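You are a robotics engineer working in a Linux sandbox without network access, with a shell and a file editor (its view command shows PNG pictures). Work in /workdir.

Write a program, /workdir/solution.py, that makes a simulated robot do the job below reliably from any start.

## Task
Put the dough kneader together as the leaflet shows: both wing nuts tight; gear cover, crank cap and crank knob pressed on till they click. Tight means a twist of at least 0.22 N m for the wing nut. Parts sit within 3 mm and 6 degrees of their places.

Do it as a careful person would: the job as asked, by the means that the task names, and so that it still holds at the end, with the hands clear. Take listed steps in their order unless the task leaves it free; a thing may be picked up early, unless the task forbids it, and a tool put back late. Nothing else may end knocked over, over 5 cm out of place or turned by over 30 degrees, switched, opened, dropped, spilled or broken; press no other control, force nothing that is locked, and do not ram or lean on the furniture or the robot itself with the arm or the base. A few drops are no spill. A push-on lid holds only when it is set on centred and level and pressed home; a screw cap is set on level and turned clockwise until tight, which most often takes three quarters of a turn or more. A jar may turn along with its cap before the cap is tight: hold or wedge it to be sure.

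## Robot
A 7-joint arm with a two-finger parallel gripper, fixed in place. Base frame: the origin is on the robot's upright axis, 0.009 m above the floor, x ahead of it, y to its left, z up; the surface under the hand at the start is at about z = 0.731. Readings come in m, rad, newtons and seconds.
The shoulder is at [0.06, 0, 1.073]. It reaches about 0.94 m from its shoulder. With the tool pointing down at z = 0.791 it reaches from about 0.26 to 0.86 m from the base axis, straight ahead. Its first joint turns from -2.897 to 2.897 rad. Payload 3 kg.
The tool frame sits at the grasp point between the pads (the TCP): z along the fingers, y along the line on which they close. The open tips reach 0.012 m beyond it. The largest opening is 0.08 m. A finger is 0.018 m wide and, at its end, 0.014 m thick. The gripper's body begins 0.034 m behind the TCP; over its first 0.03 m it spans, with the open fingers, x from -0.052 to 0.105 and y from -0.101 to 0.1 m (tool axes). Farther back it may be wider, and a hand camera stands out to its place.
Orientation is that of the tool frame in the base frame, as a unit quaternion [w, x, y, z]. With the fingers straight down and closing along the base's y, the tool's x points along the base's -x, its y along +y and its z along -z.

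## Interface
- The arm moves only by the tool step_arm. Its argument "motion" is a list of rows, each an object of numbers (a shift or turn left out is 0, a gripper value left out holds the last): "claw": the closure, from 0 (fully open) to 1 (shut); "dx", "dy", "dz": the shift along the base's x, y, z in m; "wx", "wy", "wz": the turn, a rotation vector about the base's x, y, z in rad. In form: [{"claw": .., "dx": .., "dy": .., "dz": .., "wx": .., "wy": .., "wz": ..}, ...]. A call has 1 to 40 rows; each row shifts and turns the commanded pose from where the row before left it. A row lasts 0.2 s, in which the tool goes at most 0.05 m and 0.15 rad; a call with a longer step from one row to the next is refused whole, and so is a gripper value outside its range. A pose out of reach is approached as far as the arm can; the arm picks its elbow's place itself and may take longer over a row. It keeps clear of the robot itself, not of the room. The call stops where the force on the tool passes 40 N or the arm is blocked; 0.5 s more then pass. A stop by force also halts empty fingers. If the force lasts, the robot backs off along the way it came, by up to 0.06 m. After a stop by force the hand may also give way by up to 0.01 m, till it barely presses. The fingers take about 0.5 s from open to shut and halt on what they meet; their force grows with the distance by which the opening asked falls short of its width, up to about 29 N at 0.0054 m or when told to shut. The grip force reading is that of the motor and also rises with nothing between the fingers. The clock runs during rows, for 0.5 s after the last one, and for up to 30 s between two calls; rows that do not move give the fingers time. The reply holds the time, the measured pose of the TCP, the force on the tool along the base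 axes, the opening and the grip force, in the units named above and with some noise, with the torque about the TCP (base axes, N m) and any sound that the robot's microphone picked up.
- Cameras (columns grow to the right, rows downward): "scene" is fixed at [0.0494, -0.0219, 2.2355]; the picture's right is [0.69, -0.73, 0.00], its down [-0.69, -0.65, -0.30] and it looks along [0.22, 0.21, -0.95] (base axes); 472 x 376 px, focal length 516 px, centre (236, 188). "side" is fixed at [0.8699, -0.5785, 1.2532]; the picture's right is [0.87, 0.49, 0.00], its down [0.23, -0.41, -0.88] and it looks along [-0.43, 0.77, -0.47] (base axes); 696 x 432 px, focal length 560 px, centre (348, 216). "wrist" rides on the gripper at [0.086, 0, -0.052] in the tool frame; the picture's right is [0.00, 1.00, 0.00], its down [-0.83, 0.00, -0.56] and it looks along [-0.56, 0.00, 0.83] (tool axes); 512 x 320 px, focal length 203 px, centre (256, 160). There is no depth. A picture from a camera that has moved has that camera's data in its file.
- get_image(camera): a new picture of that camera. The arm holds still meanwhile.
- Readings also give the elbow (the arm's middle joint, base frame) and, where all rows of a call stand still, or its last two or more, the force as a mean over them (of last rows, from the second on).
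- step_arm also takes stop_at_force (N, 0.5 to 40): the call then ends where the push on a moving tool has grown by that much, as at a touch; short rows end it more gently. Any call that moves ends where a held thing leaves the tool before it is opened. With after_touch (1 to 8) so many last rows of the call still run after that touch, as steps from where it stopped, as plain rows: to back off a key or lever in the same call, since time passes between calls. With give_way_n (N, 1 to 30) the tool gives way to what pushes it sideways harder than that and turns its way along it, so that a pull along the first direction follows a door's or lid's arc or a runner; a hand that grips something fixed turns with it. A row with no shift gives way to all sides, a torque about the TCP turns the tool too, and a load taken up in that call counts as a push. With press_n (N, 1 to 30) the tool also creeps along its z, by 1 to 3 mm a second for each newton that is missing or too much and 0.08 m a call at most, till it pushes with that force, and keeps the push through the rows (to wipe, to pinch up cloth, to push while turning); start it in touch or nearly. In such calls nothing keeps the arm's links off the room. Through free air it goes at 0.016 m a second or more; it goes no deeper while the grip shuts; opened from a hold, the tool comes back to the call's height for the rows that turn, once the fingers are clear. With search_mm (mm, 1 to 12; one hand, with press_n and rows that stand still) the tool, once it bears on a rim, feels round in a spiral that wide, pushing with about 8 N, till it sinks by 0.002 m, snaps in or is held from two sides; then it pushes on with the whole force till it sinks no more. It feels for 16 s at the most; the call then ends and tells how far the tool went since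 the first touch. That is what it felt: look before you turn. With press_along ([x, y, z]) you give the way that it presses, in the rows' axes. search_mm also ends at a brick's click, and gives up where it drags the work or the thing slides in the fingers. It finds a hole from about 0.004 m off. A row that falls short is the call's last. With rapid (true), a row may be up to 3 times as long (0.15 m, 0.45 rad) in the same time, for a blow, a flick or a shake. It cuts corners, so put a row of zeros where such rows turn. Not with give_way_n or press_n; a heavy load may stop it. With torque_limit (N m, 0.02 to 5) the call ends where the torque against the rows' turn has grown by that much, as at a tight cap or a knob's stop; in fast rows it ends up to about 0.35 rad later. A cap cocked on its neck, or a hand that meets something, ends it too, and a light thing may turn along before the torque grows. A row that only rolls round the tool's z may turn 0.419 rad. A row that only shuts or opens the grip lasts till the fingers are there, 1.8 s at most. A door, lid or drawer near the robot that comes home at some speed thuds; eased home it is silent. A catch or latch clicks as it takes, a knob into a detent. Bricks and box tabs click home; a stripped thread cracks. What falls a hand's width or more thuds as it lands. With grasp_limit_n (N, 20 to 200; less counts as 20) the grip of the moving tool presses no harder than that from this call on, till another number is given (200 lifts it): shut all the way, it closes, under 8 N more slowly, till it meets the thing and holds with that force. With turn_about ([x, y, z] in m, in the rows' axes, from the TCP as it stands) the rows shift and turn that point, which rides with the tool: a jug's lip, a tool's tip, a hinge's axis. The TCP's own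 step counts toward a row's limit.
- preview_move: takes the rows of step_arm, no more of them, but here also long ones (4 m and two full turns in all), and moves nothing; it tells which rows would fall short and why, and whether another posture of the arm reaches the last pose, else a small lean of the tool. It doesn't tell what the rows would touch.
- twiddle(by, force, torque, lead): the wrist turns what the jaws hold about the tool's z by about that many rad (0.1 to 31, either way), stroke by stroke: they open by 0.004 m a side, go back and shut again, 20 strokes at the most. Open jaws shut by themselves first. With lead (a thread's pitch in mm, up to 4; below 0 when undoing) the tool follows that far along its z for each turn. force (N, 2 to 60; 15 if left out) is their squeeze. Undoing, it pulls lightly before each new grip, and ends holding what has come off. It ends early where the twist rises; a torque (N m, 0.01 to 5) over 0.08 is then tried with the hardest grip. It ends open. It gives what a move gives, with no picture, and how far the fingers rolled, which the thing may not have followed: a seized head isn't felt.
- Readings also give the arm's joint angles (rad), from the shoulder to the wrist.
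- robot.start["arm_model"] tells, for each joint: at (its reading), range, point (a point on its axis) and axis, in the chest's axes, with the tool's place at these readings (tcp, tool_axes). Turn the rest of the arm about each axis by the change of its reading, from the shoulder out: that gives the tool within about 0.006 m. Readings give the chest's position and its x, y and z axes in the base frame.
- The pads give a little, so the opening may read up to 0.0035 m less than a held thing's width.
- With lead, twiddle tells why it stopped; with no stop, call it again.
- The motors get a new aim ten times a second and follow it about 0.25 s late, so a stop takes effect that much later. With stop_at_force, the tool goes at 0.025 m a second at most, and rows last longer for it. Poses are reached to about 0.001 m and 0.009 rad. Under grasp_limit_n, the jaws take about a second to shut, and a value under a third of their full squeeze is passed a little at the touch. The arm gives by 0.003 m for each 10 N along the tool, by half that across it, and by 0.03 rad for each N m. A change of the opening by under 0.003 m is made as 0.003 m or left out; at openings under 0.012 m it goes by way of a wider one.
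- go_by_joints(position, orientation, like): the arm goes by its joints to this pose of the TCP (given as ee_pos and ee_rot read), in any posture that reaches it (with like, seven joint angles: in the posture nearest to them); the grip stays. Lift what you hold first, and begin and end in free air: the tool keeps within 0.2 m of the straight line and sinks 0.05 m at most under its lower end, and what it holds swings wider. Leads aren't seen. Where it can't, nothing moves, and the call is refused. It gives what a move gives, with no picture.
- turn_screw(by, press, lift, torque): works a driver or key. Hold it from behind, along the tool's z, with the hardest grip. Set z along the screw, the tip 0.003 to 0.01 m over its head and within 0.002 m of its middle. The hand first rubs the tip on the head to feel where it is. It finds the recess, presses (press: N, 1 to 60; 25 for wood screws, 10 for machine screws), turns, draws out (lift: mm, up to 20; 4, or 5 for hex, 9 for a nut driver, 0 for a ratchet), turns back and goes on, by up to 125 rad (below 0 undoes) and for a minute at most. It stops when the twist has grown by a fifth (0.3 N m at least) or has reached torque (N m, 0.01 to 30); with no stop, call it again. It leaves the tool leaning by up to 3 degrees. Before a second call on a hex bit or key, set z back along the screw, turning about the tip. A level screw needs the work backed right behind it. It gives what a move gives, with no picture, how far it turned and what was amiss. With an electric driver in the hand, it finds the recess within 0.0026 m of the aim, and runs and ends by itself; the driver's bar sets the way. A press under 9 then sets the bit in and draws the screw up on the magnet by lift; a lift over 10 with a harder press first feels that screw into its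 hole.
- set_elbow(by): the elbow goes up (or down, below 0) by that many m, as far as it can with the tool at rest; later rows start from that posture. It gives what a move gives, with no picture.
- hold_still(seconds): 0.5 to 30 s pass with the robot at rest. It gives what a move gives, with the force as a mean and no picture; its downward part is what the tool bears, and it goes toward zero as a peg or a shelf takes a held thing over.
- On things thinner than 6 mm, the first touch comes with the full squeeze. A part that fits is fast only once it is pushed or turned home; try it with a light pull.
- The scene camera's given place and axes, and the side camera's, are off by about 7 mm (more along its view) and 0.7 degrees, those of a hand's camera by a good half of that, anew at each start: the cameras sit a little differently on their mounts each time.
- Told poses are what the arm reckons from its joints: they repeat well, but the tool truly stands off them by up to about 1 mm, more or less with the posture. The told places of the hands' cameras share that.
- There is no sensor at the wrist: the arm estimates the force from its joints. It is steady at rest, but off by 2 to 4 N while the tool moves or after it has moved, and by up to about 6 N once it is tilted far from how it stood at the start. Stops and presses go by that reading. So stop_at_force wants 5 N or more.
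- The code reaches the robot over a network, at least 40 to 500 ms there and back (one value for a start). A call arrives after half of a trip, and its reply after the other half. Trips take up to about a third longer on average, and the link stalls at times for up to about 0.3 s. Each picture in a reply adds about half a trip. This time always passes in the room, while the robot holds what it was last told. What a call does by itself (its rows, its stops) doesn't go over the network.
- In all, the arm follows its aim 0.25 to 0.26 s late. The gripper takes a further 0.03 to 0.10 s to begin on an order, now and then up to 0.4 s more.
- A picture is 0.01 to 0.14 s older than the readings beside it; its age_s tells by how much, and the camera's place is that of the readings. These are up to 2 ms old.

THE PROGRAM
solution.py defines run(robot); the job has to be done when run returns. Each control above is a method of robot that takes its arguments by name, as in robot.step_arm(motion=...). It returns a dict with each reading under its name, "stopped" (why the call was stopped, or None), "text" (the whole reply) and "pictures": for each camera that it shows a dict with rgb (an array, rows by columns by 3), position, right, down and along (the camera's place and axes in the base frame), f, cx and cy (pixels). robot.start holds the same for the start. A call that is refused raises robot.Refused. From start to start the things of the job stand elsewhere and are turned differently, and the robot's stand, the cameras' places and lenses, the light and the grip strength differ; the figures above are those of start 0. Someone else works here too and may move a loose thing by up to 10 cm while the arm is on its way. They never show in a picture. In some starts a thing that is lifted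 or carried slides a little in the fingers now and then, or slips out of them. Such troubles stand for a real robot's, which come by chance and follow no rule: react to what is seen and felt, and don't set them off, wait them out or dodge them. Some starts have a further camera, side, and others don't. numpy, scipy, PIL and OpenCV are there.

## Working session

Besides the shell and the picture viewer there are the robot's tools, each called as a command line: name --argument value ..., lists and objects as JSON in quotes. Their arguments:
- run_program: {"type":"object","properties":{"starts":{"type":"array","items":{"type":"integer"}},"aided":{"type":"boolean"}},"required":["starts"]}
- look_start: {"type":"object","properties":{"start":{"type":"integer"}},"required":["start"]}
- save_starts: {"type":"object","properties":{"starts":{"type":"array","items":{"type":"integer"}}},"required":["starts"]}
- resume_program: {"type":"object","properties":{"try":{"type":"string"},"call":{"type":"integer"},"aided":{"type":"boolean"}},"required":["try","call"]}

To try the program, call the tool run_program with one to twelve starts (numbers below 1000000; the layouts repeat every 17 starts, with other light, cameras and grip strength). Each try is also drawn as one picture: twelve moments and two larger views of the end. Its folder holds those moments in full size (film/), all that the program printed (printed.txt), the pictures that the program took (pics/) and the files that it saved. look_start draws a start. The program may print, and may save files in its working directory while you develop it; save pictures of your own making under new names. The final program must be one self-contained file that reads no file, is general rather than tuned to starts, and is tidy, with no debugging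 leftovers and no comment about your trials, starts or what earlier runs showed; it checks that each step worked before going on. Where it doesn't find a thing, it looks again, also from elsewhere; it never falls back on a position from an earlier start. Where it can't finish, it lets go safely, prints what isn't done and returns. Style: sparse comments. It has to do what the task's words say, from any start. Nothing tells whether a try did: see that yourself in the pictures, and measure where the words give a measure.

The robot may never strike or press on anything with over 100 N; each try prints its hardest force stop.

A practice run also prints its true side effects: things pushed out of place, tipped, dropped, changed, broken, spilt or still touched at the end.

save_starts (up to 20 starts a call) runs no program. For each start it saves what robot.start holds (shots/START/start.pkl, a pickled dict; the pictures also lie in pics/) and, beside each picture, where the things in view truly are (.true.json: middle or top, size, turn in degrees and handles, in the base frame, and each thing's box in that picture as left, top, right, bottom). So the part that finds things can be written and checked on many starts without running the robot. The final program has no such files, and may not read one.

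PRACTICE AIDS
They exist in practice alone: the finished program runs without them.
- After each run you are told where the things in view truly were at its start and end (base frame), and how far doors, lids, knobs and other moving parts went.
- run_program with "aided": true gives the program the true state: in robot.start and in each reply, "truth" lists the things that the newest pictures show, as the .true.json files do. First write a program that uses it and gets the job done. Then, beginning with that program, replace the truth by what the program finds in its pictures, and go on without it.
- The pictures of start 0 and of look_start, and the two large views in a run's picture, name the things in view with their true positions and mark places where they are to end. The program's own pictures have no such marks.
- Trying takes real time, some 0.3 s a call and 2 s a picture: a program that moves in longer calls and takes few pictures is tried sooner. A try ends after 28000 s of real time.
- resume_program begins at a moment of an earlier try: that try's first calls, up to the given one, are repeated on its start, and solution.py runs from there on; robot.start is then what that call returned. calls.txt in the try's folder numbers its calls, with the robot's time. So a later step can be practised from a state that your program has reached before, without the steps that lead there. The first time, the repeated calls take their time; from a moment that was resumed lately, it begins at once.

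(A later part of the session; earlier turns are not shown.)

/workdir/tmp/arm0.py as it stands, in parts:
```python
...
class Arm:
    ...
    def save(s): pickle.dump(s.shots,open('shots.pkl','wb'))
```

run_program --starts '[196,197,198,199,200,201,202,203,204,205,206,207]'

```text
start 196: the program ran to its end; ended at 1854 s after 1004 calls; force stops 0; side effects: none; picture: runs/068_start196/film.png
truly, at the start (base frame, m): kneader base middle [0.412, 0.492, 0.821], turned -45.0 degrees; kneader bowl middle [0.21, 0.778, 0.803], turned -45.0 degrees; drive shaft middle [0.256, 0.626, 0.823], turned -45.0 degrees; dough blade middle [0.173, 0.499, 0.781], turned 26.0 degrees; pillar sleeve middle [0.348, 0.718, 0.81], turned -45.0 degrees; pillar sleeve middle [0.302, 0.672, 0.81], turned -45.0 degrees; kneader bridge middle [0.681, 0.209, 0.784], turned 45.0 degrees; post washer middle [0.458, 0.248, 0.766], turned -45.0 degrees; post washer middle [0.497, 0.209, 0.766], turned -45.0 degrees; brass bush middle [0.624, 0.252, 0.765], turned -45.0 degrees; large gear middle [0.811, 0.45, 0.758], turned 124.0 degrees; steel pinion middle [0.511, 0.154, 0.786], turned -172.0 degrees; kneader crank middle [0.689, 0.079, 0.763], turned 85.0 degrees; breaker rod middle [0.132, 0.594, 0.798], turned -45.0 degrees; water dripper middle [0.01, 0.724, 0.772], turned 40.0 degrees; wing nut middle [0.275, 0.455, 0.759], turned -61.0 degrees
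truly, at the end (base frame, m): kneader base middle [0.411, 0.491, 0.821], turned -45.0 degrees; kneader bowl middle [0.412, 0.493, 0.815], turned -59.0 degrees; drive shaft middle [0.412, 0.493, 0.845], turned -46.0 degrees; dough blade middle [0.415, 0.483, 0.808], turned -46.0 degrees; pillar sleeve middle [0.327, 0.577, 0.822], turned -29.0 degrees; pillar sleeve middle [0.497, 0.407, 0.822], turned -25.0 degrees; kneader bridge middle [0.411, 0.492, 0.889], turned -45.0 degrees; post washer middle [0.327, 0.576, 0.883], turned 40.0 degrees; post washer middle [0.496, 0.407, 0.883], turned -133.0 degrees; brass bush middle [0.412, 0.492, 0.882], turned -112.0 degrees; large gear middle [0.412, 0.493, 0.899], turned 133.0 degrees; steel pinion middle [0.435, 0.468, 0.911], turned -44.0 degrees; kneader crank middle [0.458, 0.446, 0.93], turned -44.0 degrees; breaker rod middle [0.372, 0.532, 0.858], turned -40.0 degrees; water dripper middle [0.465, 0.439, 0.889], turned 39.0 degrees; wing nut middle [0.496, 0.407, 0.893], turned -41.0 degrees
Setback: the fingers missed the part.
The kneader is put together.

start 197: the program ran to its end; ended at 2052 s after 1096 calls; force stops 0; side effects: none; picture: runs/068_start197/film.png
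truly, at the start (base frame, m): kneader base middle [0.441, 0.371, 0.815], turned -42.0 degrees; kneader bowl middle [0.214, 0.65, 0.797], turned -42.0 degrees; drive shaft middle [0.269, 0.501, 0.817], turned -42.0 degrees; dough blade middle [0.051, 0.574, 0.777], turned -30.0 degrees; pillar sleeve middle [0.355, 0.598, 0.804], turned -42.0 degrees; pillar sleeve middle [0.312, 0.549, 0.804], turned -42.0 degrees; kneader bridge middle [0.716, 0.109, 0.778], turned 48.0 degrees; post washer middle [0.492, 0.135, 0.761], turned -42.0 degrees; post washer middle [0.533, 0.098, 0.761], turned -42.0 degrees; brass bush middle [0.657, 0.148, 0.76], turned -42.0 degrees; large gear middle [0.81, 0.36, 0.753], turned -19.0 degrees; steel pinion middle [0.732, 0.218, 0.78], turned -57.0 degrees; kneader crank middle [0.561, 0.163, 0.765], turned -52.0 degrees; breaker rod middle [0.147, 0.462, 0.792], turned -42.0 degrees; water dripper middle [0.233, 0.359, 0.766], turned 111.0 degrees; wing nut middle [0.309, 0.302, 0.753], turned -31.0 degrees
truly, at the end (base frame, m): kneader base middle [0.441, 0.371, 0.815], turned -42.0 degrees; kneader bowl middle [0.441, 0.372, 0.809], turned -80.0 degrees; drive shaft middle [0.441, 0.372, 0.839], turned -104.0 degrees; dough blade middle [0.444, 0.363, 0.803], turned -45.0 degrees; pillar sleeve middle [0.53, 0.29, 0.816], turned -31.0 degrees; pillar sleeve middle [0.352, 0.451, 0.816], turned -25.0 degrees; kneader bridge middle [0.441, 0.372, 0.883], turned -42.0 degrees; post washer middle [0.352, 0.452, 0.878], turned 49.0 degrees; post washer middle [0.53, 0.291, 0.878], turned -119.0 degrees; brass bush middle [0.442, 0.372, 0.877], turned 32.0 degrees; large gear middle [0.441, 0.372, 0.894], turned 137.0 degrees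; steel pinion middle [0.466, 0.349, 0.906], turned -43.0 degrees; kneader crank middle [0.489, 0.328, 0.925], turned -42.0 degrees; breaker rod middle [0.399, 0.41, 0.852], turned -24.0 degrees; water dripper middle [0.498, 0.321, 0.883], turned 165.0 degrees; wing nut middle [0.53, 0.29, 0.887], turned -27.0 degrees
The kneader is put together.

start 198: the program ran to its end; ended at 2255 s after 1147 calls; force stops 0; side effects: none; picture: runs/068_start198/film.png
truly, at the start (base frame, m): kneader base middle [0.476, 0.053, 0.819], turned -84.0 degrees; kneader bowl middle [0.529, 0.462, 0.801], turned 20.0 degrees; drive shaft middle [0.466, 0.255, 0.821], turned -86.0 degrees; dough blade middle [0.327, 0.496, 0.778], turned 58.0 degrees; pillar sleeve middle [0.596, 0.264, 0.808], turned -86.0 degrees; pillar sleeve middle [0.531, 0.259, 0.808], turned -86.0 degrees; kneader bridge middle [0.513, -0.339, 0.782], turned 4.0 degrees; post washer middle [0.371, -0.163, 0.765], turned -86.0 degrees; post washer middle [0.375, -0.218, 0.765], turned -86.0 degrees; brass bush middle [0.498, -0.269, 0.764], turned -86.0 degrees; large gear middle [0.606, -0.254, 0.765], turned -105.0 degrees; steel pinion middle [0.353, -0.271, 0.784], turned -26.0 degrees; kneader crank middle [0.329, -0.004, 0.761], turned 138.0 degrees; breaker rod middle [0.352, 0.312, 0.796], turned -86.0 degrees; water dripper middle [0.322, 0.072, 0.77], turned -85.0 degrees; wing nut middle [0.833, -0.171, 0.757], turned -165.0 degrees
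truly, at the end (base frame, m): kneader base middle [0.476, 0.053, 0.819], turned -84.0 degrees; kneader bowl middle [0.476, 0.054, 0.813], turned 53.0 degrees; drive shaft middle [0.476, 0.053, 0.843], turned -145.0 degrees; dough blade middle [0.486, 0.054, 0.807], turned 35.0 degrees; pillar sleeve middle [0.488, -0.067, 0.82], turned -89.0 degrees; pillar sleeve middle [0.463, 0.171, 0.82], turned -50.0 degrees; kneader bridge middle [0.476, 0.053, 0.887], turned -84.0 degrees; post washer middle [0.464, 0.172, 0.882], turned -4.0 degrees; post washer middle [0.489, -0.066, 0.882], turned 163.0 degrees; brass bush middle [0.476, 0.053, 0.881], turned -92.0 degrees; large gear middle [0.476, 0.053, 0.898], turned -84.0 degrees; steel pinion middle [0.48, 0.019, 0.91], turned 96.0 degrees; kneader crank middle [0.483, -0.012, 0.929], turned -83.0 degrees; breaker rod middle [0.471, 0.109, 0.856], turned -72.0 degrees; water dripper middle [0.484, -0.022, 0.887], turned -168.0 degrees; wing nut middle [0.463, 0.172, 0.891], turned -76.0 degrees
Setback: the part slipped out of the fingers.
Setback: the part slipped out of the fingers.
Setback: the part slipped out of the fingers.
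Setback: the part slipped out of the fingers.
The kneader is put together.

start 199: the program ran to its end; ended at 1752 s after 939 calls; force stops 0; side effects: none; picture: runs/068_start199/film.png
truly, at the start (base frame, m): kneader base middle [0.42, 0.449, 0.807], turned -40.0 degrees; kneader bowl middle [0.155, 0.764, 0.789], turned 22.0 degrees; drive shaft middle [0.252, 0.568, 0.809], turned -40.0 degrees; dough blade middle [0.009, 0.575, 0.767], turned -25.0 degrees; pillar sleeve middle [0.335, 0.668, 0.796], turned -40.0 degrees; pillar sleeve middle [0.294, 0.618, 0.796], turned -40.0 degrees; kneader bridge middle [0.714, 0.192, 0.77], turned 50.0 degrees; brass bush middle [0.653, 0.229, 0.752], turned -40.0 degrees; large gear middle [0.842, 0.164, 0.745], turned 44.0 degrees; steel pinion middle [0.648, 0.318, 0.772], turned -180.0 degrees; kneader crank middle [0.419, 0.261, 0.749], turned -68.0 degrees; breaker rod middle [0.132, 0.525, 0.784], turned -40.0 degrees; water dripper middle [0.185, 0.472, 0.766], turned 64.0 degrees; wing nut middle [0.27, 0.381, 0.745], turned -169.0 degrees; wing nut middle [0.356, 0.322, 0.745], turned -125.0 degrees; gear cover middle [0.839, 0.382, 0.751], turned -111.0 degrees
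truly, at the end (base frame, m): kneader base middle [0.42, 0.448, 0.807], turned -40.0 degrees; kneader bowl middle [0.42, 0.449, 0.801], turned -4.0 degrees; drive shaft middle [0.42, 0.449, 0.831], turned -100.0 degrees; dough blade middle [0.424, 0.439, 0.795], turned -41.0 degrees; pillar sleeve middle [0.513, 0.372, 0.808], turned -36.0 degrees; pillar sleeve middle [0.328, 0.525, 0.808], turned -11.0 degrees; kneader bridge middle [0.42, 0.449, 0.875], turned -39.0 degrees; brass bush middle [0.42, 0.449, 0.869], turned -50.0 degrees; large gear middle [0.42, 0.449, 0.886], turned 140.0 degrees; steel pinion middle [0.445, 0.427, 0.897], turned -39.0 degrees; kneader crank middle [0.469, 0.407, 0.917], turned -39.0 degrees; breaker rod middle [0.376, 0.485, 0.844], turned -30.0 degrees; water dripper middle [0.478, 0.401, 0.875], turned 67.0 degrees; wing nut middle [0.327, 0.525, 0.879], turned -36.0 degrees; wing nut middle [0.512, 0.372, 0.879], turned -36.0 degrees; gear cover middle [0.428, 0.442, 0.884], turned -39.0 degrees
The kneader is put together.

start 200: the program ran to its end; ended at 2441 s after 1267 calls; force stops 0; side effects: none; picture: runs/068_start200/film.png
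truly, at the start (base frame, m): kneader base middle [0.418, 0.505, 0.814], turned -34.0 degrees; kneader bowl middle [0.116, 0.786, 0.796], turned 43.0 degrees; drive shaft middle [0.239, 0.606, 0.815], turned -34.0 degrees; dough blade middle [0.192, 0.46, 0.77], turned -10.0 degrees; pillar sleeve middle [0.311, 0.714, 0.803], turned -34.0 degrees; pillar sleeve middle [0.275, 0.66, 0.803], turned -34.0 degrees; kneader bridge middle [0.738, 0.281, 0.777], turned 56.0 degrees; post washer middle [0.512, 0.275, 0.759], turned -34.0 degrees; post washer middle [0.557, 0.245, 0.759], turned -34.0 degrees; brass bush middle [0.674, 0.312, 0.758], turned -34.0 degrees; large gear middle [0.729, 0.402, 0.759], turned -116.0 degrees; steel pinion middle [0.769, 0.536, 0.771], turned 71.0 degrees; kneader crank middle [0.635, 0.249, 0.764], turned -124.0 degrees; breaker rod middle [0.124, 0.55, 0.791], turned -34.0 degrees; water dripper middle [0.424, 0.338, 0.764], turned 71.0 degrees; wing nut middle [0.286, 0.436, 0.751], turned 84.0 degrees
truly, at the end (base frame, m): kneader base middle [0.418, 0.504, 0.814], turned -33.0 degrees; kneader bowl middle [0.418, 0.504, 0.808], turned 19.0 degrees; drive shaft middle [0.418, 0.504, 0.837], turned -102.0 degrees; dough blade middle [0.421, 0.494, 0.801], turned -43.0 degrees; pillar sleeve middle [0.318, 0.571, 0.815], turned -21.0 degrees; pillar sleeve middle [0.518, 0.438, 0.815], turned -12.0 degrees; kneader bridge middle [0.418, 0.504, 0.882], turned -33.0 degrees; post washer middle [0.318, 0.57, 0.876], turned 70.0 degrees; post washer middle [0.517, 0.438, 0.876], turned -116.0 degrees; brass bush middle [0.419, 0.503, 0.875], turned -11.0 degrees; large gear middle [0.418, 0.504, 0.892], turned -36.0 degrees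; steel pinion middle [0.446, 0.485, 0.904], turned -32.0 degrees; kneader crank middle [0.472, 0.468, 0.923], turned -32.0 degrees; breaker rod middle [0.371, 0.535, 0.851], turned 0.0 degrees; water dripper middle [0.482, 0.463, 0.881], turned 159.0 degrees; wing nut middle [0.318, 0.571, 0.886], turned -30.0 degrees
Setback: the crank does not sit right.
Setback: the crank does not sit right.
The kneader is put together.

start 201: the program ran to its end; ended at 1977 s after 1014 calls; force stops 0; side effects: none; picture: runs/068_start201/film.png
truly, at the start (base frame, m): kneader base middle [0.242, 0.408, 0.804], turned -30.0 degrees; kneader bowl middle [-0.009, 0.661, 0.786], turned -32.0 degrees; drive shaft middle [0.07, 0.524, 0.805], turned -32.0 degrees; dough blade middle [-0.183, 0.519, 0.765], turned -140.0 degrees; pillar sleeve middle [0.139, 0.634, 0.793], turned -32.0 degrees; pillar sleeve middle [0.104, 0.579, 0.793], turned -32.0 degrees; kneader bridge middle [0.578, 0.214, 0.767], turned 58.0 degrees; post washer middle [0.352, 0.201, 0.749], turned -32.0 degrees; post washer middle [0.399, 0.172, 0.749], turned -32.0 degrees; brass bush middle [0.513, 0.243, 0.748], turned -32.0 degrees; large gear middle [0.662, 0.187, 0.741], turned 59.0 degrees; steel pinion middle [0.458, 0.158, 0.769], turned -122.0 degrees; kneader crank middle [0.469, 0.341, 0.754], turned -32.0 degrees; breaker rod middle [-0.043, 0.465, 0.781], turned -32.0 degrees; water dripper middle [0.102, 0.306, 0.754], turned -74.0 degrees; wing nut middle [0.228, 0.265, 0.741], turned 139.0 degrees
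truly, at the end (base frame, m): kneader base middle [0.242, 0.408, 0.804], turned -30.0 degrees; kneader bowl middle [0.242, 0.409, 0.798], turned -67.0 degrees; drive shaft middle [0.242, 0.409, 0.827], turned -30.0 degrees; dough blade middle [0.231, 0.409, 0.791], turned -152.0 degrees; pillar sleeve middle [0.346, 0.348, 0.805], turned -34.0 degrees; pillar sleeve middle [0.139, 0.468, 0.805], turned -19.0 degrees; kneader bridge middle [0.242, 0.408, 0.872], turned -30.0 degrees; post washer middle [0.138, 0.468, 0.866], turned -136.0 degrees; post washer middle [0.346, 0.348, 0.866], turned 84.0 degrees; brass bush middle [0.242, 0.409, 0.865], turned -97.0 degrees; large gear middle [0.242, 0.408, 0.882], turned 150.0 degrees; steel pinion middle [0.271, 0.391, 0.894], turned -29.0 degrees; kneader crank middle [0.298, 0.375, 0.913], turned -29.0 degrees; breaker rod middle [0.194, 0.436, 0.841], turned -21.0 degrees; water dripper middle [0.308, 0.371, 0.871], turned -158.0 degrees; wing nut middle [0.138, 0.468, 0.876], turned -25.0 degrees
Setback: something is in the way of the fingers.
Setback: the part slipped out of the fingers.
The kneader is put together.

start 202: the program ran to its end; ended at 1841 s after 979 calls; force stops 0; side effects: none; picture: runs/068_start202/film.png
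truly, at the start (base frame, m): kneader base middle [0.486, -0.056, 0.802], turned -93.0 degrees; kneader bowl middle [0.582, 0.389, 0.783], turned 120.0 degrees; drive shaft middle [0.482, 0.149, 0.804], turned -93.0 degrees; dough blade middle [0.391, 0.31, 0.764], turned -93.0 degrees; pillar sleeve middle [0.612, 0.142, 0.791], turned -93.0 degrees; pillar sleeve middle [0.547, 0.146, 0.791], turned -93.0 degrees; kneader bridge middle [0.454, -0.445, 0.765], turned -3.0 degrees; post washer middle [0.334, -0.253, 0.748], turned -93.0 degrees; post washer middle [0.331, -0.308, 0.748], turned -93.0 degrees; brass bush middle [0.448, -0.375, 0.747], turned -93.0 degrees; large gear middle [0.697, -0.375, 0.74], turned 111.0 degrees; steel pinion middle [0.512, -0.252, 0.767], turned 83.0 degrees; kneader crank middle [0.345, 0.0, 0.744], turned 26.0 degrees; breaker rod middle [0.376, 0.22, 0.779], turned -93.0 degrees; water dripper middle [0.315, 0.116, 0.753], turned 106.0 degrees; wing nut middle [0.319, -0.073, 0.74], turned 158.0 degrees
truly, at the end (base frame, m): kneader base middle [0.485, -0.056, 0.802], turned -93.0 degrees; kneader bowl middle [0.486, -0.055, 0.796], turned 177.0 degrees; drive shaft middle [0.486, -0.055, 0.826], turned -155.0 degrees; dough blade middle [0.48, -0.064, 0.79], turned -94.0 degrees; pillar sleeve middle [0.478, -0.176, 0.803], turned -87.0 degrees; pillar sleeve middle [0.493, 0.064, 0.803], turned -57.0 degrees; kneader bridge middle [0.486, -0.056, 0.87], turned -93.0 degrees; post washer middle [0.492, 0.064, 0.865], turned -16.0 degrees; post washer middle [0.478, -0.176, 0.865], turned -18.0 degrees; brass bush middle [0.487, -0.056, 0.864], turned -18.0 degrees; large gear middle [0.486, -0.055, 0.881], turned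 86.0 degrees; steel pinion middle [0.484, -0.089, 0.893], turned 88.0 degrees; kneader crank middle [0.482, -0.121, 0.912], turned -92.0 degrees; breaker rod middle [0.49, -0.001, 0.839], turned -81.0 degrees; water dripper middle [0.482, -0.131, 0.87], turned -37.0 degrees; wing nut middle [0.479, -0.176, 0.874], turned -91.0 degrees
The kneader is put together.

start 203: the program ran to its end; ended at 1983 s after 996 calls; force stops 0; side effects: none; picture: runs/068_start203/film.png
truly, at the start (base frame, m): kneader base middle [0.359, -0.315, 0.811], turned -120.0 degrees; kneader bowl middle [0.598, 0.007, 0.793], turned 45.0 degrees; drive shaft middle [0.466, -0.135, 0.813], turned -121.0 degrees; dough blade middle [0.45, 0.138, 0.77], turned 110.0 degrees; pillar sleeve middle [0.577, -0.202, 0.8], turned -121.0 degrees; pillar sleeve middle [0.521, -0.168, 0.8], turned -121.0 degrees; kneader bridge middle [0.163, -0.647, 0.774], turned -31.0 degrees; brass bush middle [0.19, -0.582, 0.755], turned -121.0 degrees; large gear middle [0.415, -0.687, 0.748], turned 59.0 degrees; steel pinion middle [0.106, -0.76, 0.768], turned 164.0 degrees; kneader crank middle [0.288, -0.536, 0.761], turned -121.0 degrees; breaker rod middle [0.405, -0.022, 0.788], turned -121.0 degrees; water dripper middle [0.194, -0.233, 0.762], turned -146.0 degrees; wing nut middle [0.227, -0.298, 0.749], turned -139.0 degrees; wing nut middle [0.156, -0.33, 0.749], turned -117.0 degrees; gear cover middle [0.355, -0.57, 0.763], turned -121.0 degrees
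truly, at the end (base frame, m): kneader base middle [0.359, -0.315, 0.811], turned -120.0 degrees; kneader bowl middle [0.358, -0.316, 0.805], turned -77.0 degrees; drive shaft middle [0.358, -0.316, 0.835], turned 179.0 degrees; dough blade middle [0.367, -0.321, 0.798], turned 0.0 degrees; pillar sleeve middle [0.299, -0.419, 0.812], turned 151.0 degrees; pillar sleeve middle [0.418, -0.211, 0.812], turned -109.0 degrees; kneader bridge middle [0.359, -0.315, 0.879], turned -120.0 degrees; brass bush middle [0.358, -0.316, 0.872], turned -49.0 degrees; large gear middle [0.358, -0.316, 0.889], turned 59.0 degrees; steel pinion middle [0.342, -0.344, 0.901], turned -119.0 degrees; kneader crank middle [0.326, -0.371, 0.92], turned -119.0 degrees; breaker rod middle [0.387, -0.266, 0.848], turned -91.0 degrees; water dripper middle [0.321, -0.382, 0.879], turned 146.0 degrees; wing nut middle [0.418, -0.21, 0.883], turned -117.0 degrees; wing nut middle [0.299, -0.419, 0.883], turned 70.0 degrees; gear cover middle [0.353, -0.324, 0.888], turned -119.0 degrees
The kneader is put together.

start 204: the program ran to its end; ended at 2465 s after 1021 calls; force stops 0; side effects: none; picture: runs/068_start204/film.png
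truly, at the start (base frame, m): kneader base middle [0.422, 0.288, 0.82], turned -45.0 degrees; kneader bowl middle [0.219, 0.653, 0.802], turned 132.0 degrees; drive shaft middle [0.285, 0.436, 0.822], turned -49.0 degrees; dough blade middle [0.028, 0.505, 0.782], turned 132.0 degrees; pillar sleeve middle [0.384, 0.521, 0.809], turned -49.0 degrees; pillar sleeve middle [0.335, 0.479, 0.809], turned -49.0 degrees; kneader bridge middle [0.677, -0.012, 0.783], turned 41.0 degrees; post washer middle [0.458, 0.044, 0.766], turned -49.0 degrees; post washer middle [0.494, 0.002, 0.766], turned -49.0 degrees; brass bush middle [0.624, 0.035, 0.765], turned -49.0 degrees; large gear middle [0.84, 0.206, 0.758], turned -123.0 degrees; steel pinion middle [0.587, 0.143, 0.785], turned -78.0 degrees; kneader crank middle [0.355, 0.117, 0.762], turned 136.0 degrees; breaker rod middle [0.16, 0.414, 0.797], turned -49.0 degrees; water dripper middle [0.105, 0.458, 0.779], turned 4.0 degrees; wing nut middle [0.498, -0.075, 0.76], turned 22.0 degrees
truly, at the end (base frame, m): kneader base middle [0.421, 0.288, 0.82], turned -45.0 degrees; kneader bowl middle [0.422, 0.289, 0.814], turned 86.0 degrees; drive shaft middle [0.422, 0.289, 0.844], turned -102.0 degrees; dough blade middle [0.429, 0.298, 0.808], turned 78.0 degrees; pillar sleeve middle [0.506, 0.203, 0.821], turned -33.0 degrees; pillar sleeve middle [0.337, 0.373, 0.821], turned -12.0 degrees; kneader bridge middle [0.422, 0.288, 0.888], turned -45.0 degrees; post washer middle [0.337, 0.373, 0.883], turned 33.0 degrees; post washer middle [0.507, 0.203, 0.883], turned 55.0 degrees; brass bush middle [0.422, 0.289, 0.882], turned -31.0 degrees; large gear middle [0.422, 0.289, 0.899], turned -46.0 degrees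; steel pinion middle [0.445, 0.264, 0.911], turned -44.0 degrees; kneader crank middle [0.467, 0.242, 0.93], turned -44.0 degrees; breaker rod middle [0.382, 0.328, 0.857], turned -26.0 degrees; water dripper middle [0.475, 0.235, 0.888], turned 36.0 degrees; wing nut middle [0.337, 0.373, 0.893], turned 143.0 degrees
Setback: the fingers missed the part.
The kneader is put together.

start 205: the program ran to its end; ended at 1737 s after 960 calls; force stops 0; side effects: none; picture: runs/068_start205/film.png
truly, at the start (base frame, m): kneader base middle [0.467, 0.201, 0.807], turned -58.0 degrees; kneader bowl middle [0.338, 0.583, 0.789], turned -82.0 degrees; drive shaft middle [0.357, 0.37, 0.809], turned -60.0 degrees; dough blade middle [0.14, 0.511, 0.766], turned 70.0 degrees; pillar sleeve middle [0.469, 0.435, 0.796], turned -60.0 degrees; pillar sleeve middle [0.413, 0.403, 0.796], turned -60.0 degrees; kneader bridge middle [0.661, -0.142, 0.77], turned 30.0 degrees; post washer middle [0.456, -0.047, 0.752], turned -60.0 degrees; post washer middle [0.483, -0.095, 0.752], turned -60.0 degrees; brass bush middle [0.617, -0.086, 0.751], turned -60.0 degrees; large gear middle [0.834, 0.057, 0.744], turned 147.0 degrees; steel pinion middle [0.655, -0.005, 0.772], turned 17.0 degrees; kneader crank middle [0.401, -0.002, 0.749], turned 66.0 degrees; breaker rod middle [0.229, 0.37, 0.784], turned -60.0 degrees; water dripper middle [0.297, 0.206, 0.758], turned -156.0 degrees; wing nut middle [0.368, 0.079, 0.745], turned 139.0 degrees
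truly, at the end (base frame, m): kneader base middle [0.466, 0.2, 0.807], turned -57.0 degrees; kneader bowl middle [0.466, 0.201, 0.801], turned -92.0 degrees; drive shaft middle [0.465, 0.201, 0.831], turned -119.0 degrees; dough blade middle [0.474, 0.206, 0.794], turned 62.0 degrees; pillar sleeve middle [0.53, 0.099, 0.808], turned -55.0 degrees; pillar sleeve middle [0.401, 0.301, 0.808], turned -22.0 degrees; kneader bridge middle [0.465, 0.2, 0.875], turned -58.0 degrees; brass bush middle [0.465, 0.201, 0.868], turned -127.0 degrees; large gear middle [0.465, 0.201, 0.885], turned 122.0 degrees; steel pinion middle [0.483, 0.172, 0.897], turned 123.0 degrees; kneader crank middle [0.5, 0.146, 0.916], turned -57.0 degrees; breaker rod middle [0.435, 0.248, 0.844], turned -47.0 degrees; water dripper middle [0.506, 0.137, 0.875], turned -51.0 degrees; wing nut middle [0.53, 0.099, 0.879], turned -52.0 degrees; wing nut middle [0.401, 0.301, 0.879], turned -49.0 degrees; gear cover middle [0.471, 0.192, 0.884], turned -58.0 degrees
The kneader is put together.

start 206: the program ran to its end; ended at 2156 s after 1143 calls; force stops 0; side effects: none; picture: runs/068_start206/film.png
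truly, at the start (base frame, m): kneader base middle [0.403, 0.407, 0.819], turned -40.0 degrees; kneader bowl middle [0.128, 0.721, 0.801], turned 144.0 degrees; drive shaft middle [0.241, 0.529, 0.821], turned -39.0 degrees; dough blade middle [-0.003, 0.589, 0.781], turned 158.0 degrees; pillar sleeve middle [0.323, 0.63, 0.808], turned -39.0 degrees; pillar sleeve middle [0.282, 0.579, 0.808], turned -39.0 degrees; kneader bridge middle [0.705, 0.157, 0.782], turned 51.0 degrees; post washer middle [0.48, 0.173, 0.764], turned -39.0 degrees; post washer middle [0.522, 0.138, 0.764], turned -39.0 degrees; brass bush middle [0.645, 0.193, 0.764], turned -39.0 degrees; large gear middle [0.726, 0.301, 0.765], turned -39.0 degrees; steel pinion middle [0.804, 0.372, 0.776], turned -171.0 degrees; kneader crank middle [0.417, 0.206, 0.761], turned 46.0 degrees; breaker rod middle [0.121, 0.485, 0.796], turned -39.0 degrees; water dripper middle [0.099, 0.421, 0.77], turned 68.0 degrees; wing nut middle [0.24, 0.375, 0.757], turned -35.0 degrees
truly, at the end (base frame, m): kneader base middle [0.403, 0.406, 0.819], turned -40.0 degrees; kneader bowl middle [0.403, 0.407, 0.813], turned 109.0 degrees; drive shaft middle [0.403, 0.407, 0.843], turned -103.0 degrees; dough blade middle [0.41, 0.415, 0.807], turned 76.0 degrees; pillar sleeve middle [0.495, 0.329, 0.82], turned -41.0 degrees; pillar sleeve middle [0.312, 0.484, 0.82], turned -22.0 degrees; kneader bridge middle [0.403, 0.406, 0.887], turned -40.0 degrees; brass bush middle [0.403, 0.407, 0.881], turned 36.0 degrees; large gear middle [0.403, 0.407, 0.898], turned -42.0 degrees; steel pinion middle [0.428, 0.384, 0.909], turned -40.0 degrees; kneader crank middle [0.452, 0.364, 0.929], turned -40.0 degrees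; breaker rod middle [0.359, 0.443, 0.856], turned -36.0 degrees; water dripper middle [0.46, 0.358, 0.887], turned -1.0 degrees; wing nut middle [0.311, 0.484, 0.891], turned -28.0 degrees; wing nut middle [0.494, 0.329, 0.891], turned -31.0 degrees; gear cover middle [0.411, 0.399, 0.896], turned -40.0 degrees
Setback: the part slipped out of the fingers.
Setback: the part slipped out of the fingers.
Setback: the part slipped out of the fingers.
The kneader is put together.

start 207: the program ran to its end; ended at 2098 s after 1057 calls; force stops 0; side effects: none; picture: runs/068_start207/film.png
truly, at the start (base frame, m): kneader base middle [0.439, 0.463, 0.812], turned -48.0 degrees; kneader bowl middle [0.269, 0.769, 0.794], turned -50.0 degrees; drive shaft middle [0.302, 0.614, 0.814], turned -50.0 degrees; dough blade middle [0.11, 0.7, 0.774], turned -16.0 degrees; pillar sleeve middle [0.401, 0.697, 0.801], turned -50.0 degrees; pillar sleeve middle [0.352, 0.655, 0.801], turned -50.0 degrees; kneader bridge middle [0.691, 0.161, 0.775], turned 40.0 degrees; post washer middle [0.472, 0.22, 0.758], turned -50.0 degrees; post washer middle [0.507, 0.177, 0.758], turned -50.0 degrees; brass bush middle [0.638, 0.209, 0.757], turned -50.0 degrees; large gear middle [0.676, 0.281, 0.758], turned 173.0 degrees; steel pinion middle [0.528, 0.084, 0.769], turned -70.0 degrees; kneader crank middle [0.361, 0.339, 0.754], turned -38.0 degrees; breaker rod middle [0.176, 0.592, 0.789], turned -50.0 degrees; water dripper middle [0.236, 0.463, 0.763], turned 23.0 degrees; wing nut middle [0.303, 0.406, 0.75], turned 58.0 degrees
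truly, at the end (base frame, m): kneader base middle [0.439, 0.463, 0.812], turned -48.0 degrees; kneader bowl middle [0.439, 0.464, 0.806], turned -75.0 degrees; drive shaft middle [0.439, 0.464, 0.836], turned -48.0 degrees; dough blade middle [0.442, 0.454, 0.8], turned -48.0 degrees; pillar sleeve middle [0.52, 0.373, 0.813], turned -59.0 degrees; pillar sleeve middle [0.359, 0.552, 0.813], turned -14.0 degrees; kneader bridge middle [0.439, 0.464, 0.88], turned -48.0 degrees; post washer middle [0.359, 0.552, 0.875], turned 30.0 degrees; post washer middle [0.52, 0.374, 0.875], turned 41.0 degrees; brass bush middle [0.439, 0.464, 0.874], turned -53.0 degrees; large gear middle [0.439, 0.464, 0.891], turned 131.0 degrees; steel pinion middle [0.461, 0.439, 0.903], turned -47.0 degrees; kneader crank middle [0.482, 0.416, 0.922], turned -47.0 degrees; breaker rod middle [0.402, 0.505, 0.849], turned -35.0 degrees; water dripper middle [0.49, 0.408, 0.88], turned 102.0 degrees; wing nut middle [0.358, 0.552, 0.885], turned 138.0 degrees
Setback: something is in the way of the fingers.
The kneader is put together.
```

```bash
cd /workdir && cmp solution.py bak/solution_068.py && echo same && wc -l solution.py && ls runs | grep '^068' && python3 - <<'E'
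import glob
from PIL import Image, ImageDraw
ims=[]
for d in sorted(glob.glob('runs/068_start*')):
    p=sorted(glob.glob(d+'/pics/*_wrist.png'))
    if len(p)<2: continue
    im=Image.open(p[-2]).convert('RGB')
    ImageDraw.Draw(im).text((4,4),d.split('_')[-1],fill=(255,0,0))
    ims.append(im)
w,h=ims[0].size
M=Image.new('RGB',(w*3,h*4))
for i,im in enumerate(ims): M.paste(im.resize((w,h)),((i%3)*w,(i//3)*h))
M.save('tmp/w.png'); print(len(ims),M.size)
E
for d in runs/068_start*/; do echo "$d: $(tail -n 1 $d/printed.txt)"; done
```

```text
same
2118 solution.py
068_start196
068_start197
068_start198
068_start199
068_start200
068_start201
068_start202
068_start203
068_start204
068_start205
068_start206
068_start207
12 (1536, 1280)
runs/068_start196/: The kneader is put together.
runs/068_start197/: The kneader is put together.
runs/068_start198/: The kneader is put together.
runs/068_start199/: The kneader is put together.
runs/068_start200/: The kneader is put together.
runs/068_start201/: The kneader is put together.
runs/068_start202/: The kneader is put together.
runs/068_start203/: The kneader is put together.
runs/068_start204/: The kneader is put together.
runs/068_start205/: The kneader is put together.
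runs/068_start206/: The kneader is put together.
runs/068_start207/: The kneader is put together.
```

View /workdir/tmp/w.png

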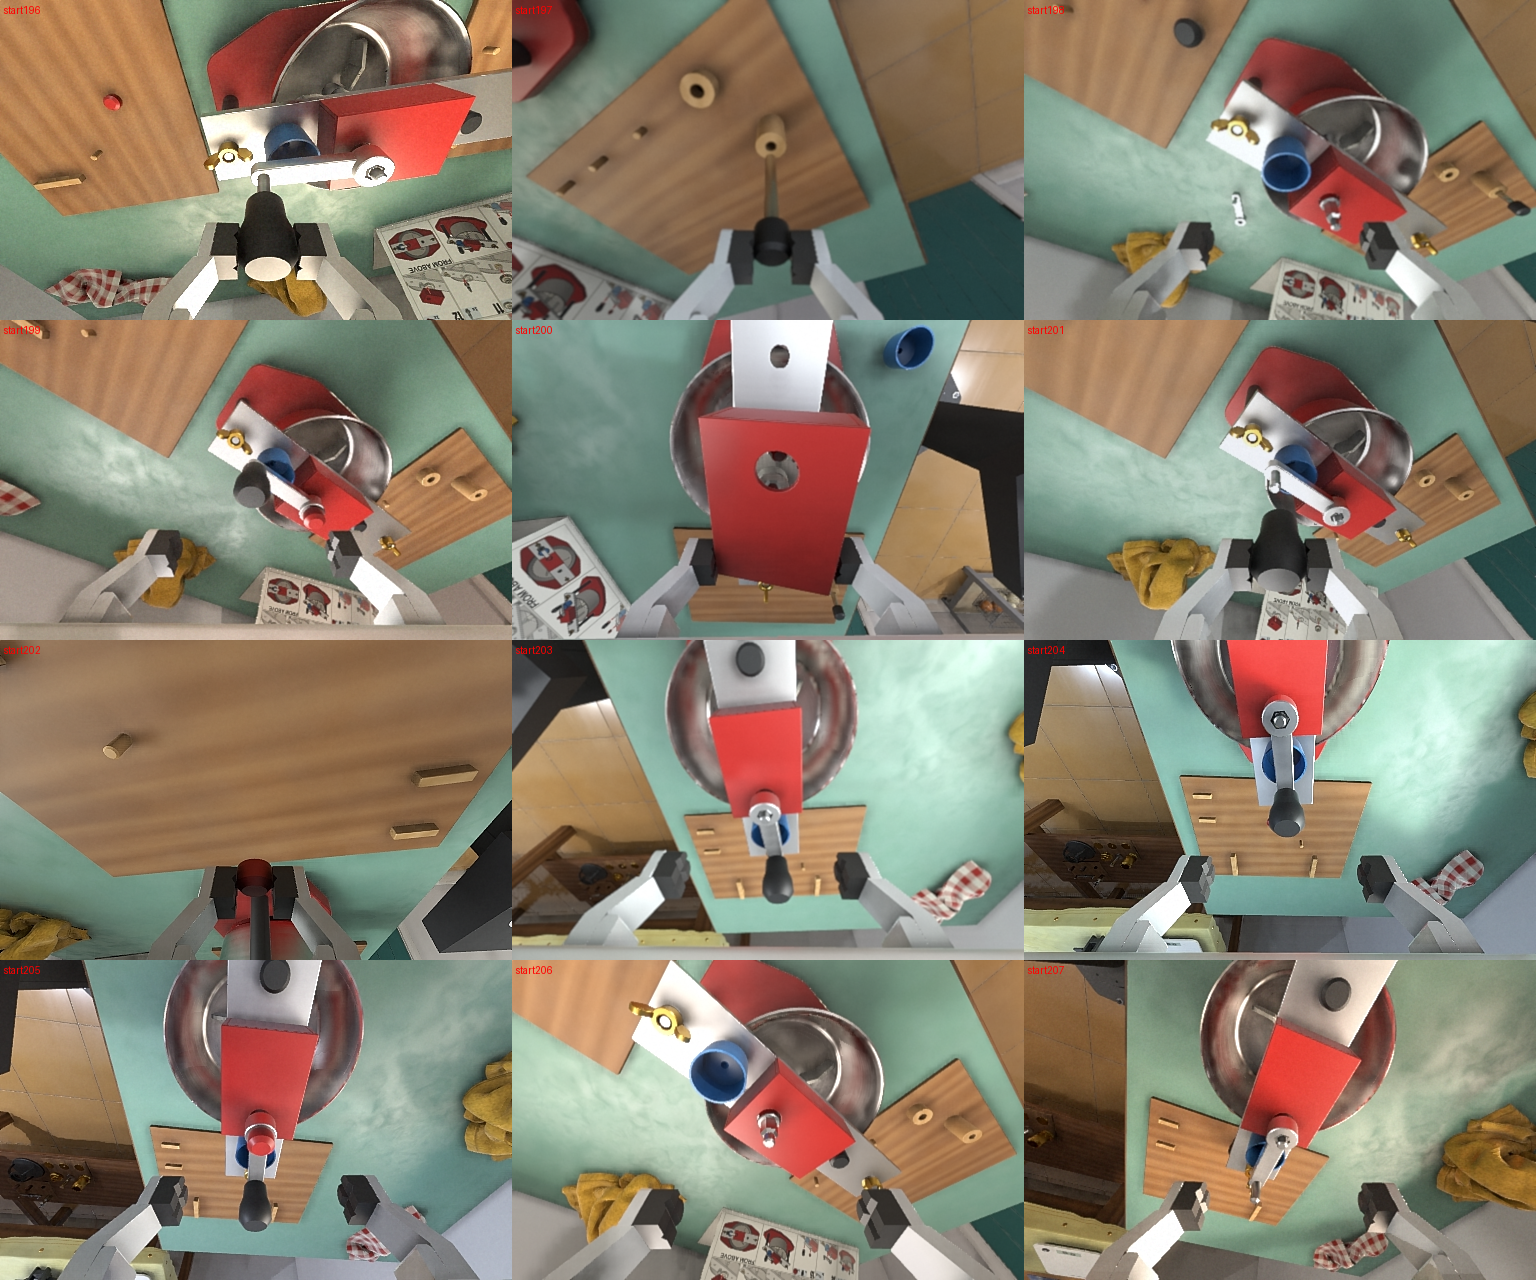

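```bash
cd /workdir && for d in runs/068_start197 runs/068_start198 runs/068_start199; do echo $d; ls $d; ls $d/pics | grep png | wc -l; ls $d/pics | grep png | sort -n | tail -4; echo lex; ls $d/pics | grep png | tail -3; ls $d/film; wc -l $d/calls.txt; tail -3 $d/calls.txt | cut -c1-200; done
```

```text
runs/068_start197
calls.txt
film
film.png
pics
printed.txt
solution.py
367
1138_wrist.png
1153_wrist.png
1155_wrist.png
1157_wrist.png
lex
987_wrist.png
992_wrist.png
994_wrist.png
00_0s.png
01_77s.png
02_134s.png
03_234s.png
04_337s.png
05_520s.png
06_712s.png
07_1030s.png
08_1208s.png
09_1492s.png
10_1744s.png
11_2052s.png
1096 runs/068_start197/calls.txt
1094 2049.2 s step_arm
1095 2049.3 s get_image
1096 2051.6 s step_arm
runs/068_start198
calls.txt
film
film.png
pics
printed.txt
solution.py
377
1194_wrist.png
1206_wrist.png
1208_wrist.png
1210_wrist.png
lex
994_wrist.png
996_wrist.png
998_wrist.png
00_0s.png
01_46s.png
02_117s.png
03_202s.png
04_363s.png
05_570s.png
06_785s.png
07_1074s.png
08_1323s.png
09_1633s.png
10_1910s.png
11_2255s.png
1147 runs/068_start198/calls.txt
1145 2252.8 s step_arm
1146 2252.9 s get_image
1147 2255.2 s step_arm
runs/068_start199
calls.txt
film
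film.png
pics
printed.txt
solution.py
311
983_wrist.png
994_wrist.png
996_wrist.png
998_wrist.png
lex
994_wrist.png
996_wrist.png
998_wrist.png
00_0s.png
01_34s.png
02_122s.png
03_187s.png
04_265s.png
05_416s.png
06_578s.png
07_892s.png
08_1052s.png
09_1238s.png
10_1525s.png
11_1752s.png
939 runs/068_start199/calls.txt
937 1749.8 s step_arm
938 1749.9 s get_image
939 1752.0 s step_arm
```

```bash
cd /workdir && python3 - <<'E'
import glob,os
from PIL import Image, ImageDraw
ims=[]
for d in sorted(glob.glob('runs/068_start*')):
    p=sorted(glob.glob(d+'/pics/*_wrist.png'),key=lambda s:int(os.path.basename(s).split('_')[0]))
    im=Image.open(p[-2]).convert('RGB')
    ImageDraw.Draw(im).text((4,4),d.split('_')[-1],fill=(255,0,0))
    ims.append(im)
w,h=ims[0].size
M=Image.new('RGB',(w*3,h*4))
for i,im in enumerate(ims): M.paste(im.resize((w,h)),((i%3)*w,(i//3)*h))
M.save('tmp/w.png'); print(len(ims),M.size)
E
for d in runs/068_start*/; do echo "== $d"; cat $d/printed.txt | cut -c1-160; done
```

```text
12 (1536, 1280)
== runs/068_start196/
Setback: the fingers missed the part.
The kneader is put together.
== runs/068_start197/
The kneader is put together.
== runs/068_start198/
Setback: the part slipped out of the fingers.
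Setback: the part slipped out of the fingers.
Setback: the part slipped out of the fingers.
Setback: the part slipped out of the fingers.
The kneader is put together.
== runs/068_start199/
The kneader is put together.
== runs/068_start200/
Setback: the crank does not sit right.
Setback: the crank does not sit right.
The kneader is put together.
== runs/068_start201/
Setback: something is in the way of the fingers.
Setback: the part slipped out of the fingers.
The kneader is put together.
== runs/068_start202/
The kneader is put together.
== runs/068_start203/
The kneader is put together.
== runs/068_start204/
Setback: the fingers missed the part.
The kneader is put together.
== runs/068_start205/
The kneader is put together.
== runs/068_start206/
Setback: the part slipped out of the fingers.
Setback: the part slipped out of the fingers.
Setback: the part slipped out of the fingers.
The kneader is put together.
== runs/068_start207/
Setback: something is in the way of the fingers.
The kneader is put together.
```

View /workdir/tmp/w.png

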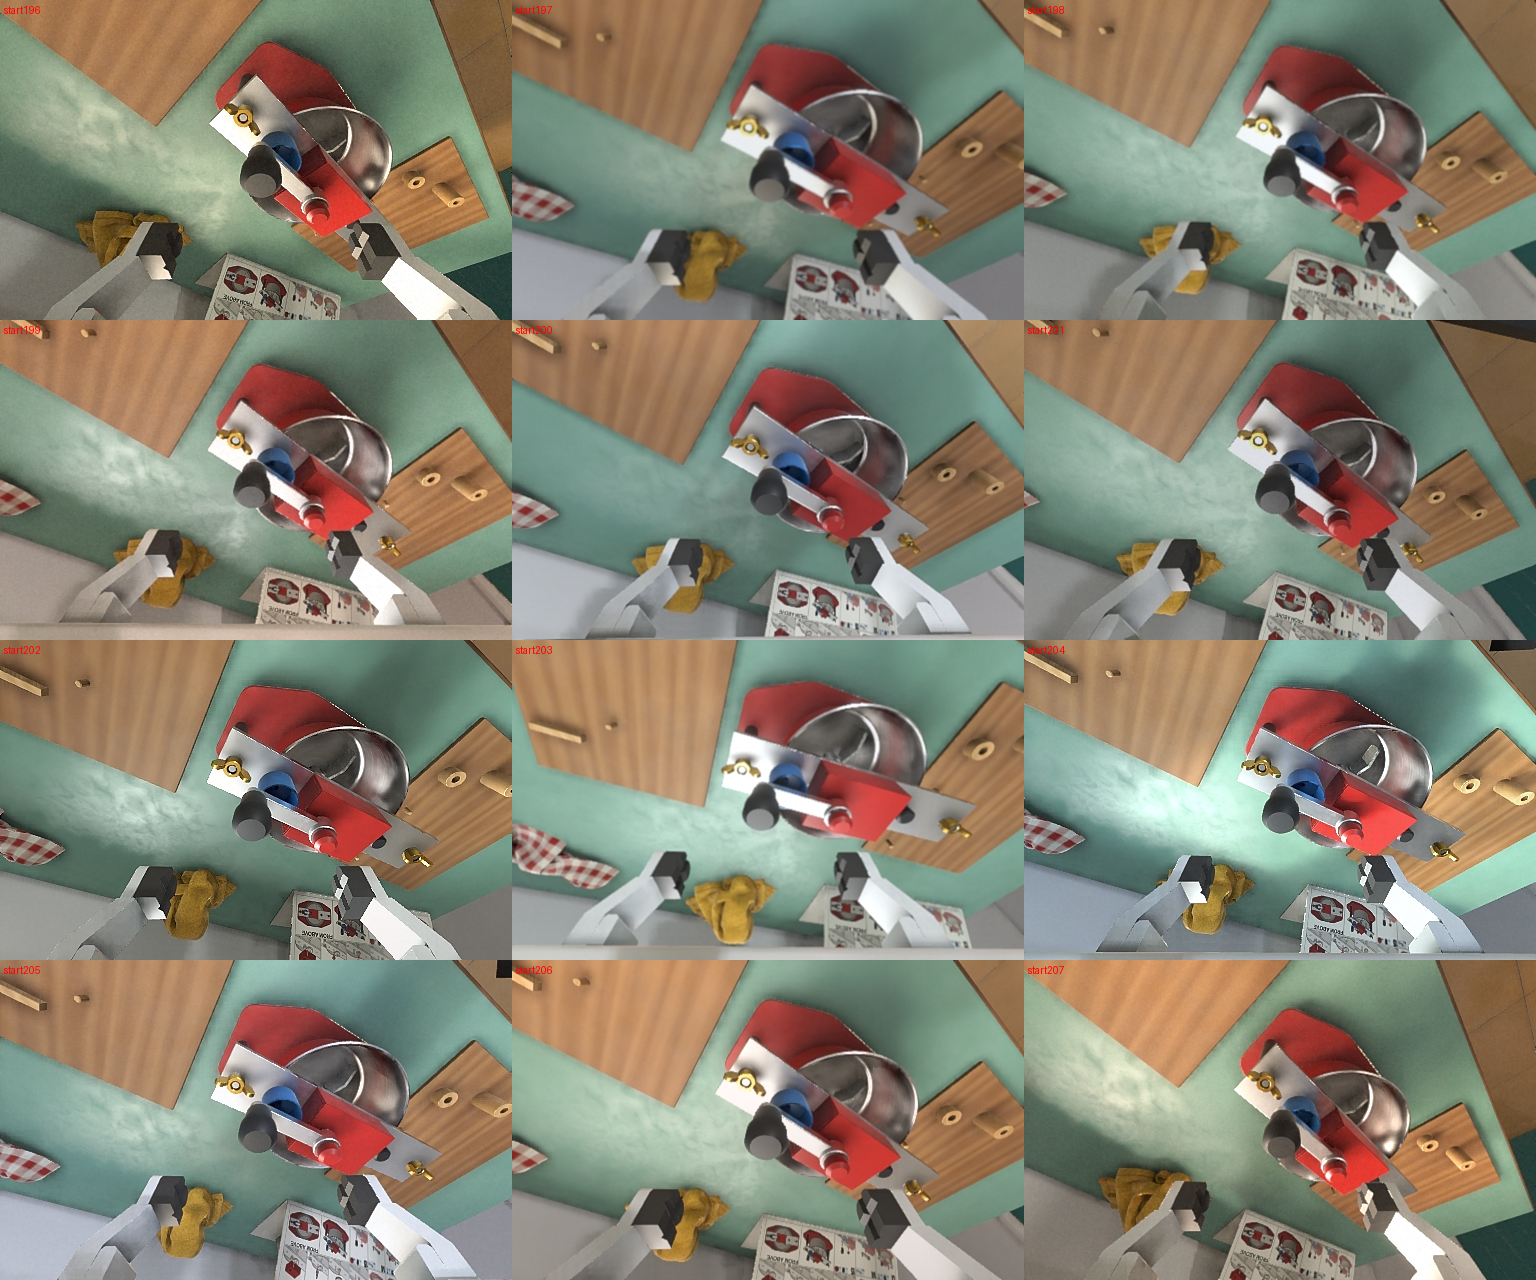

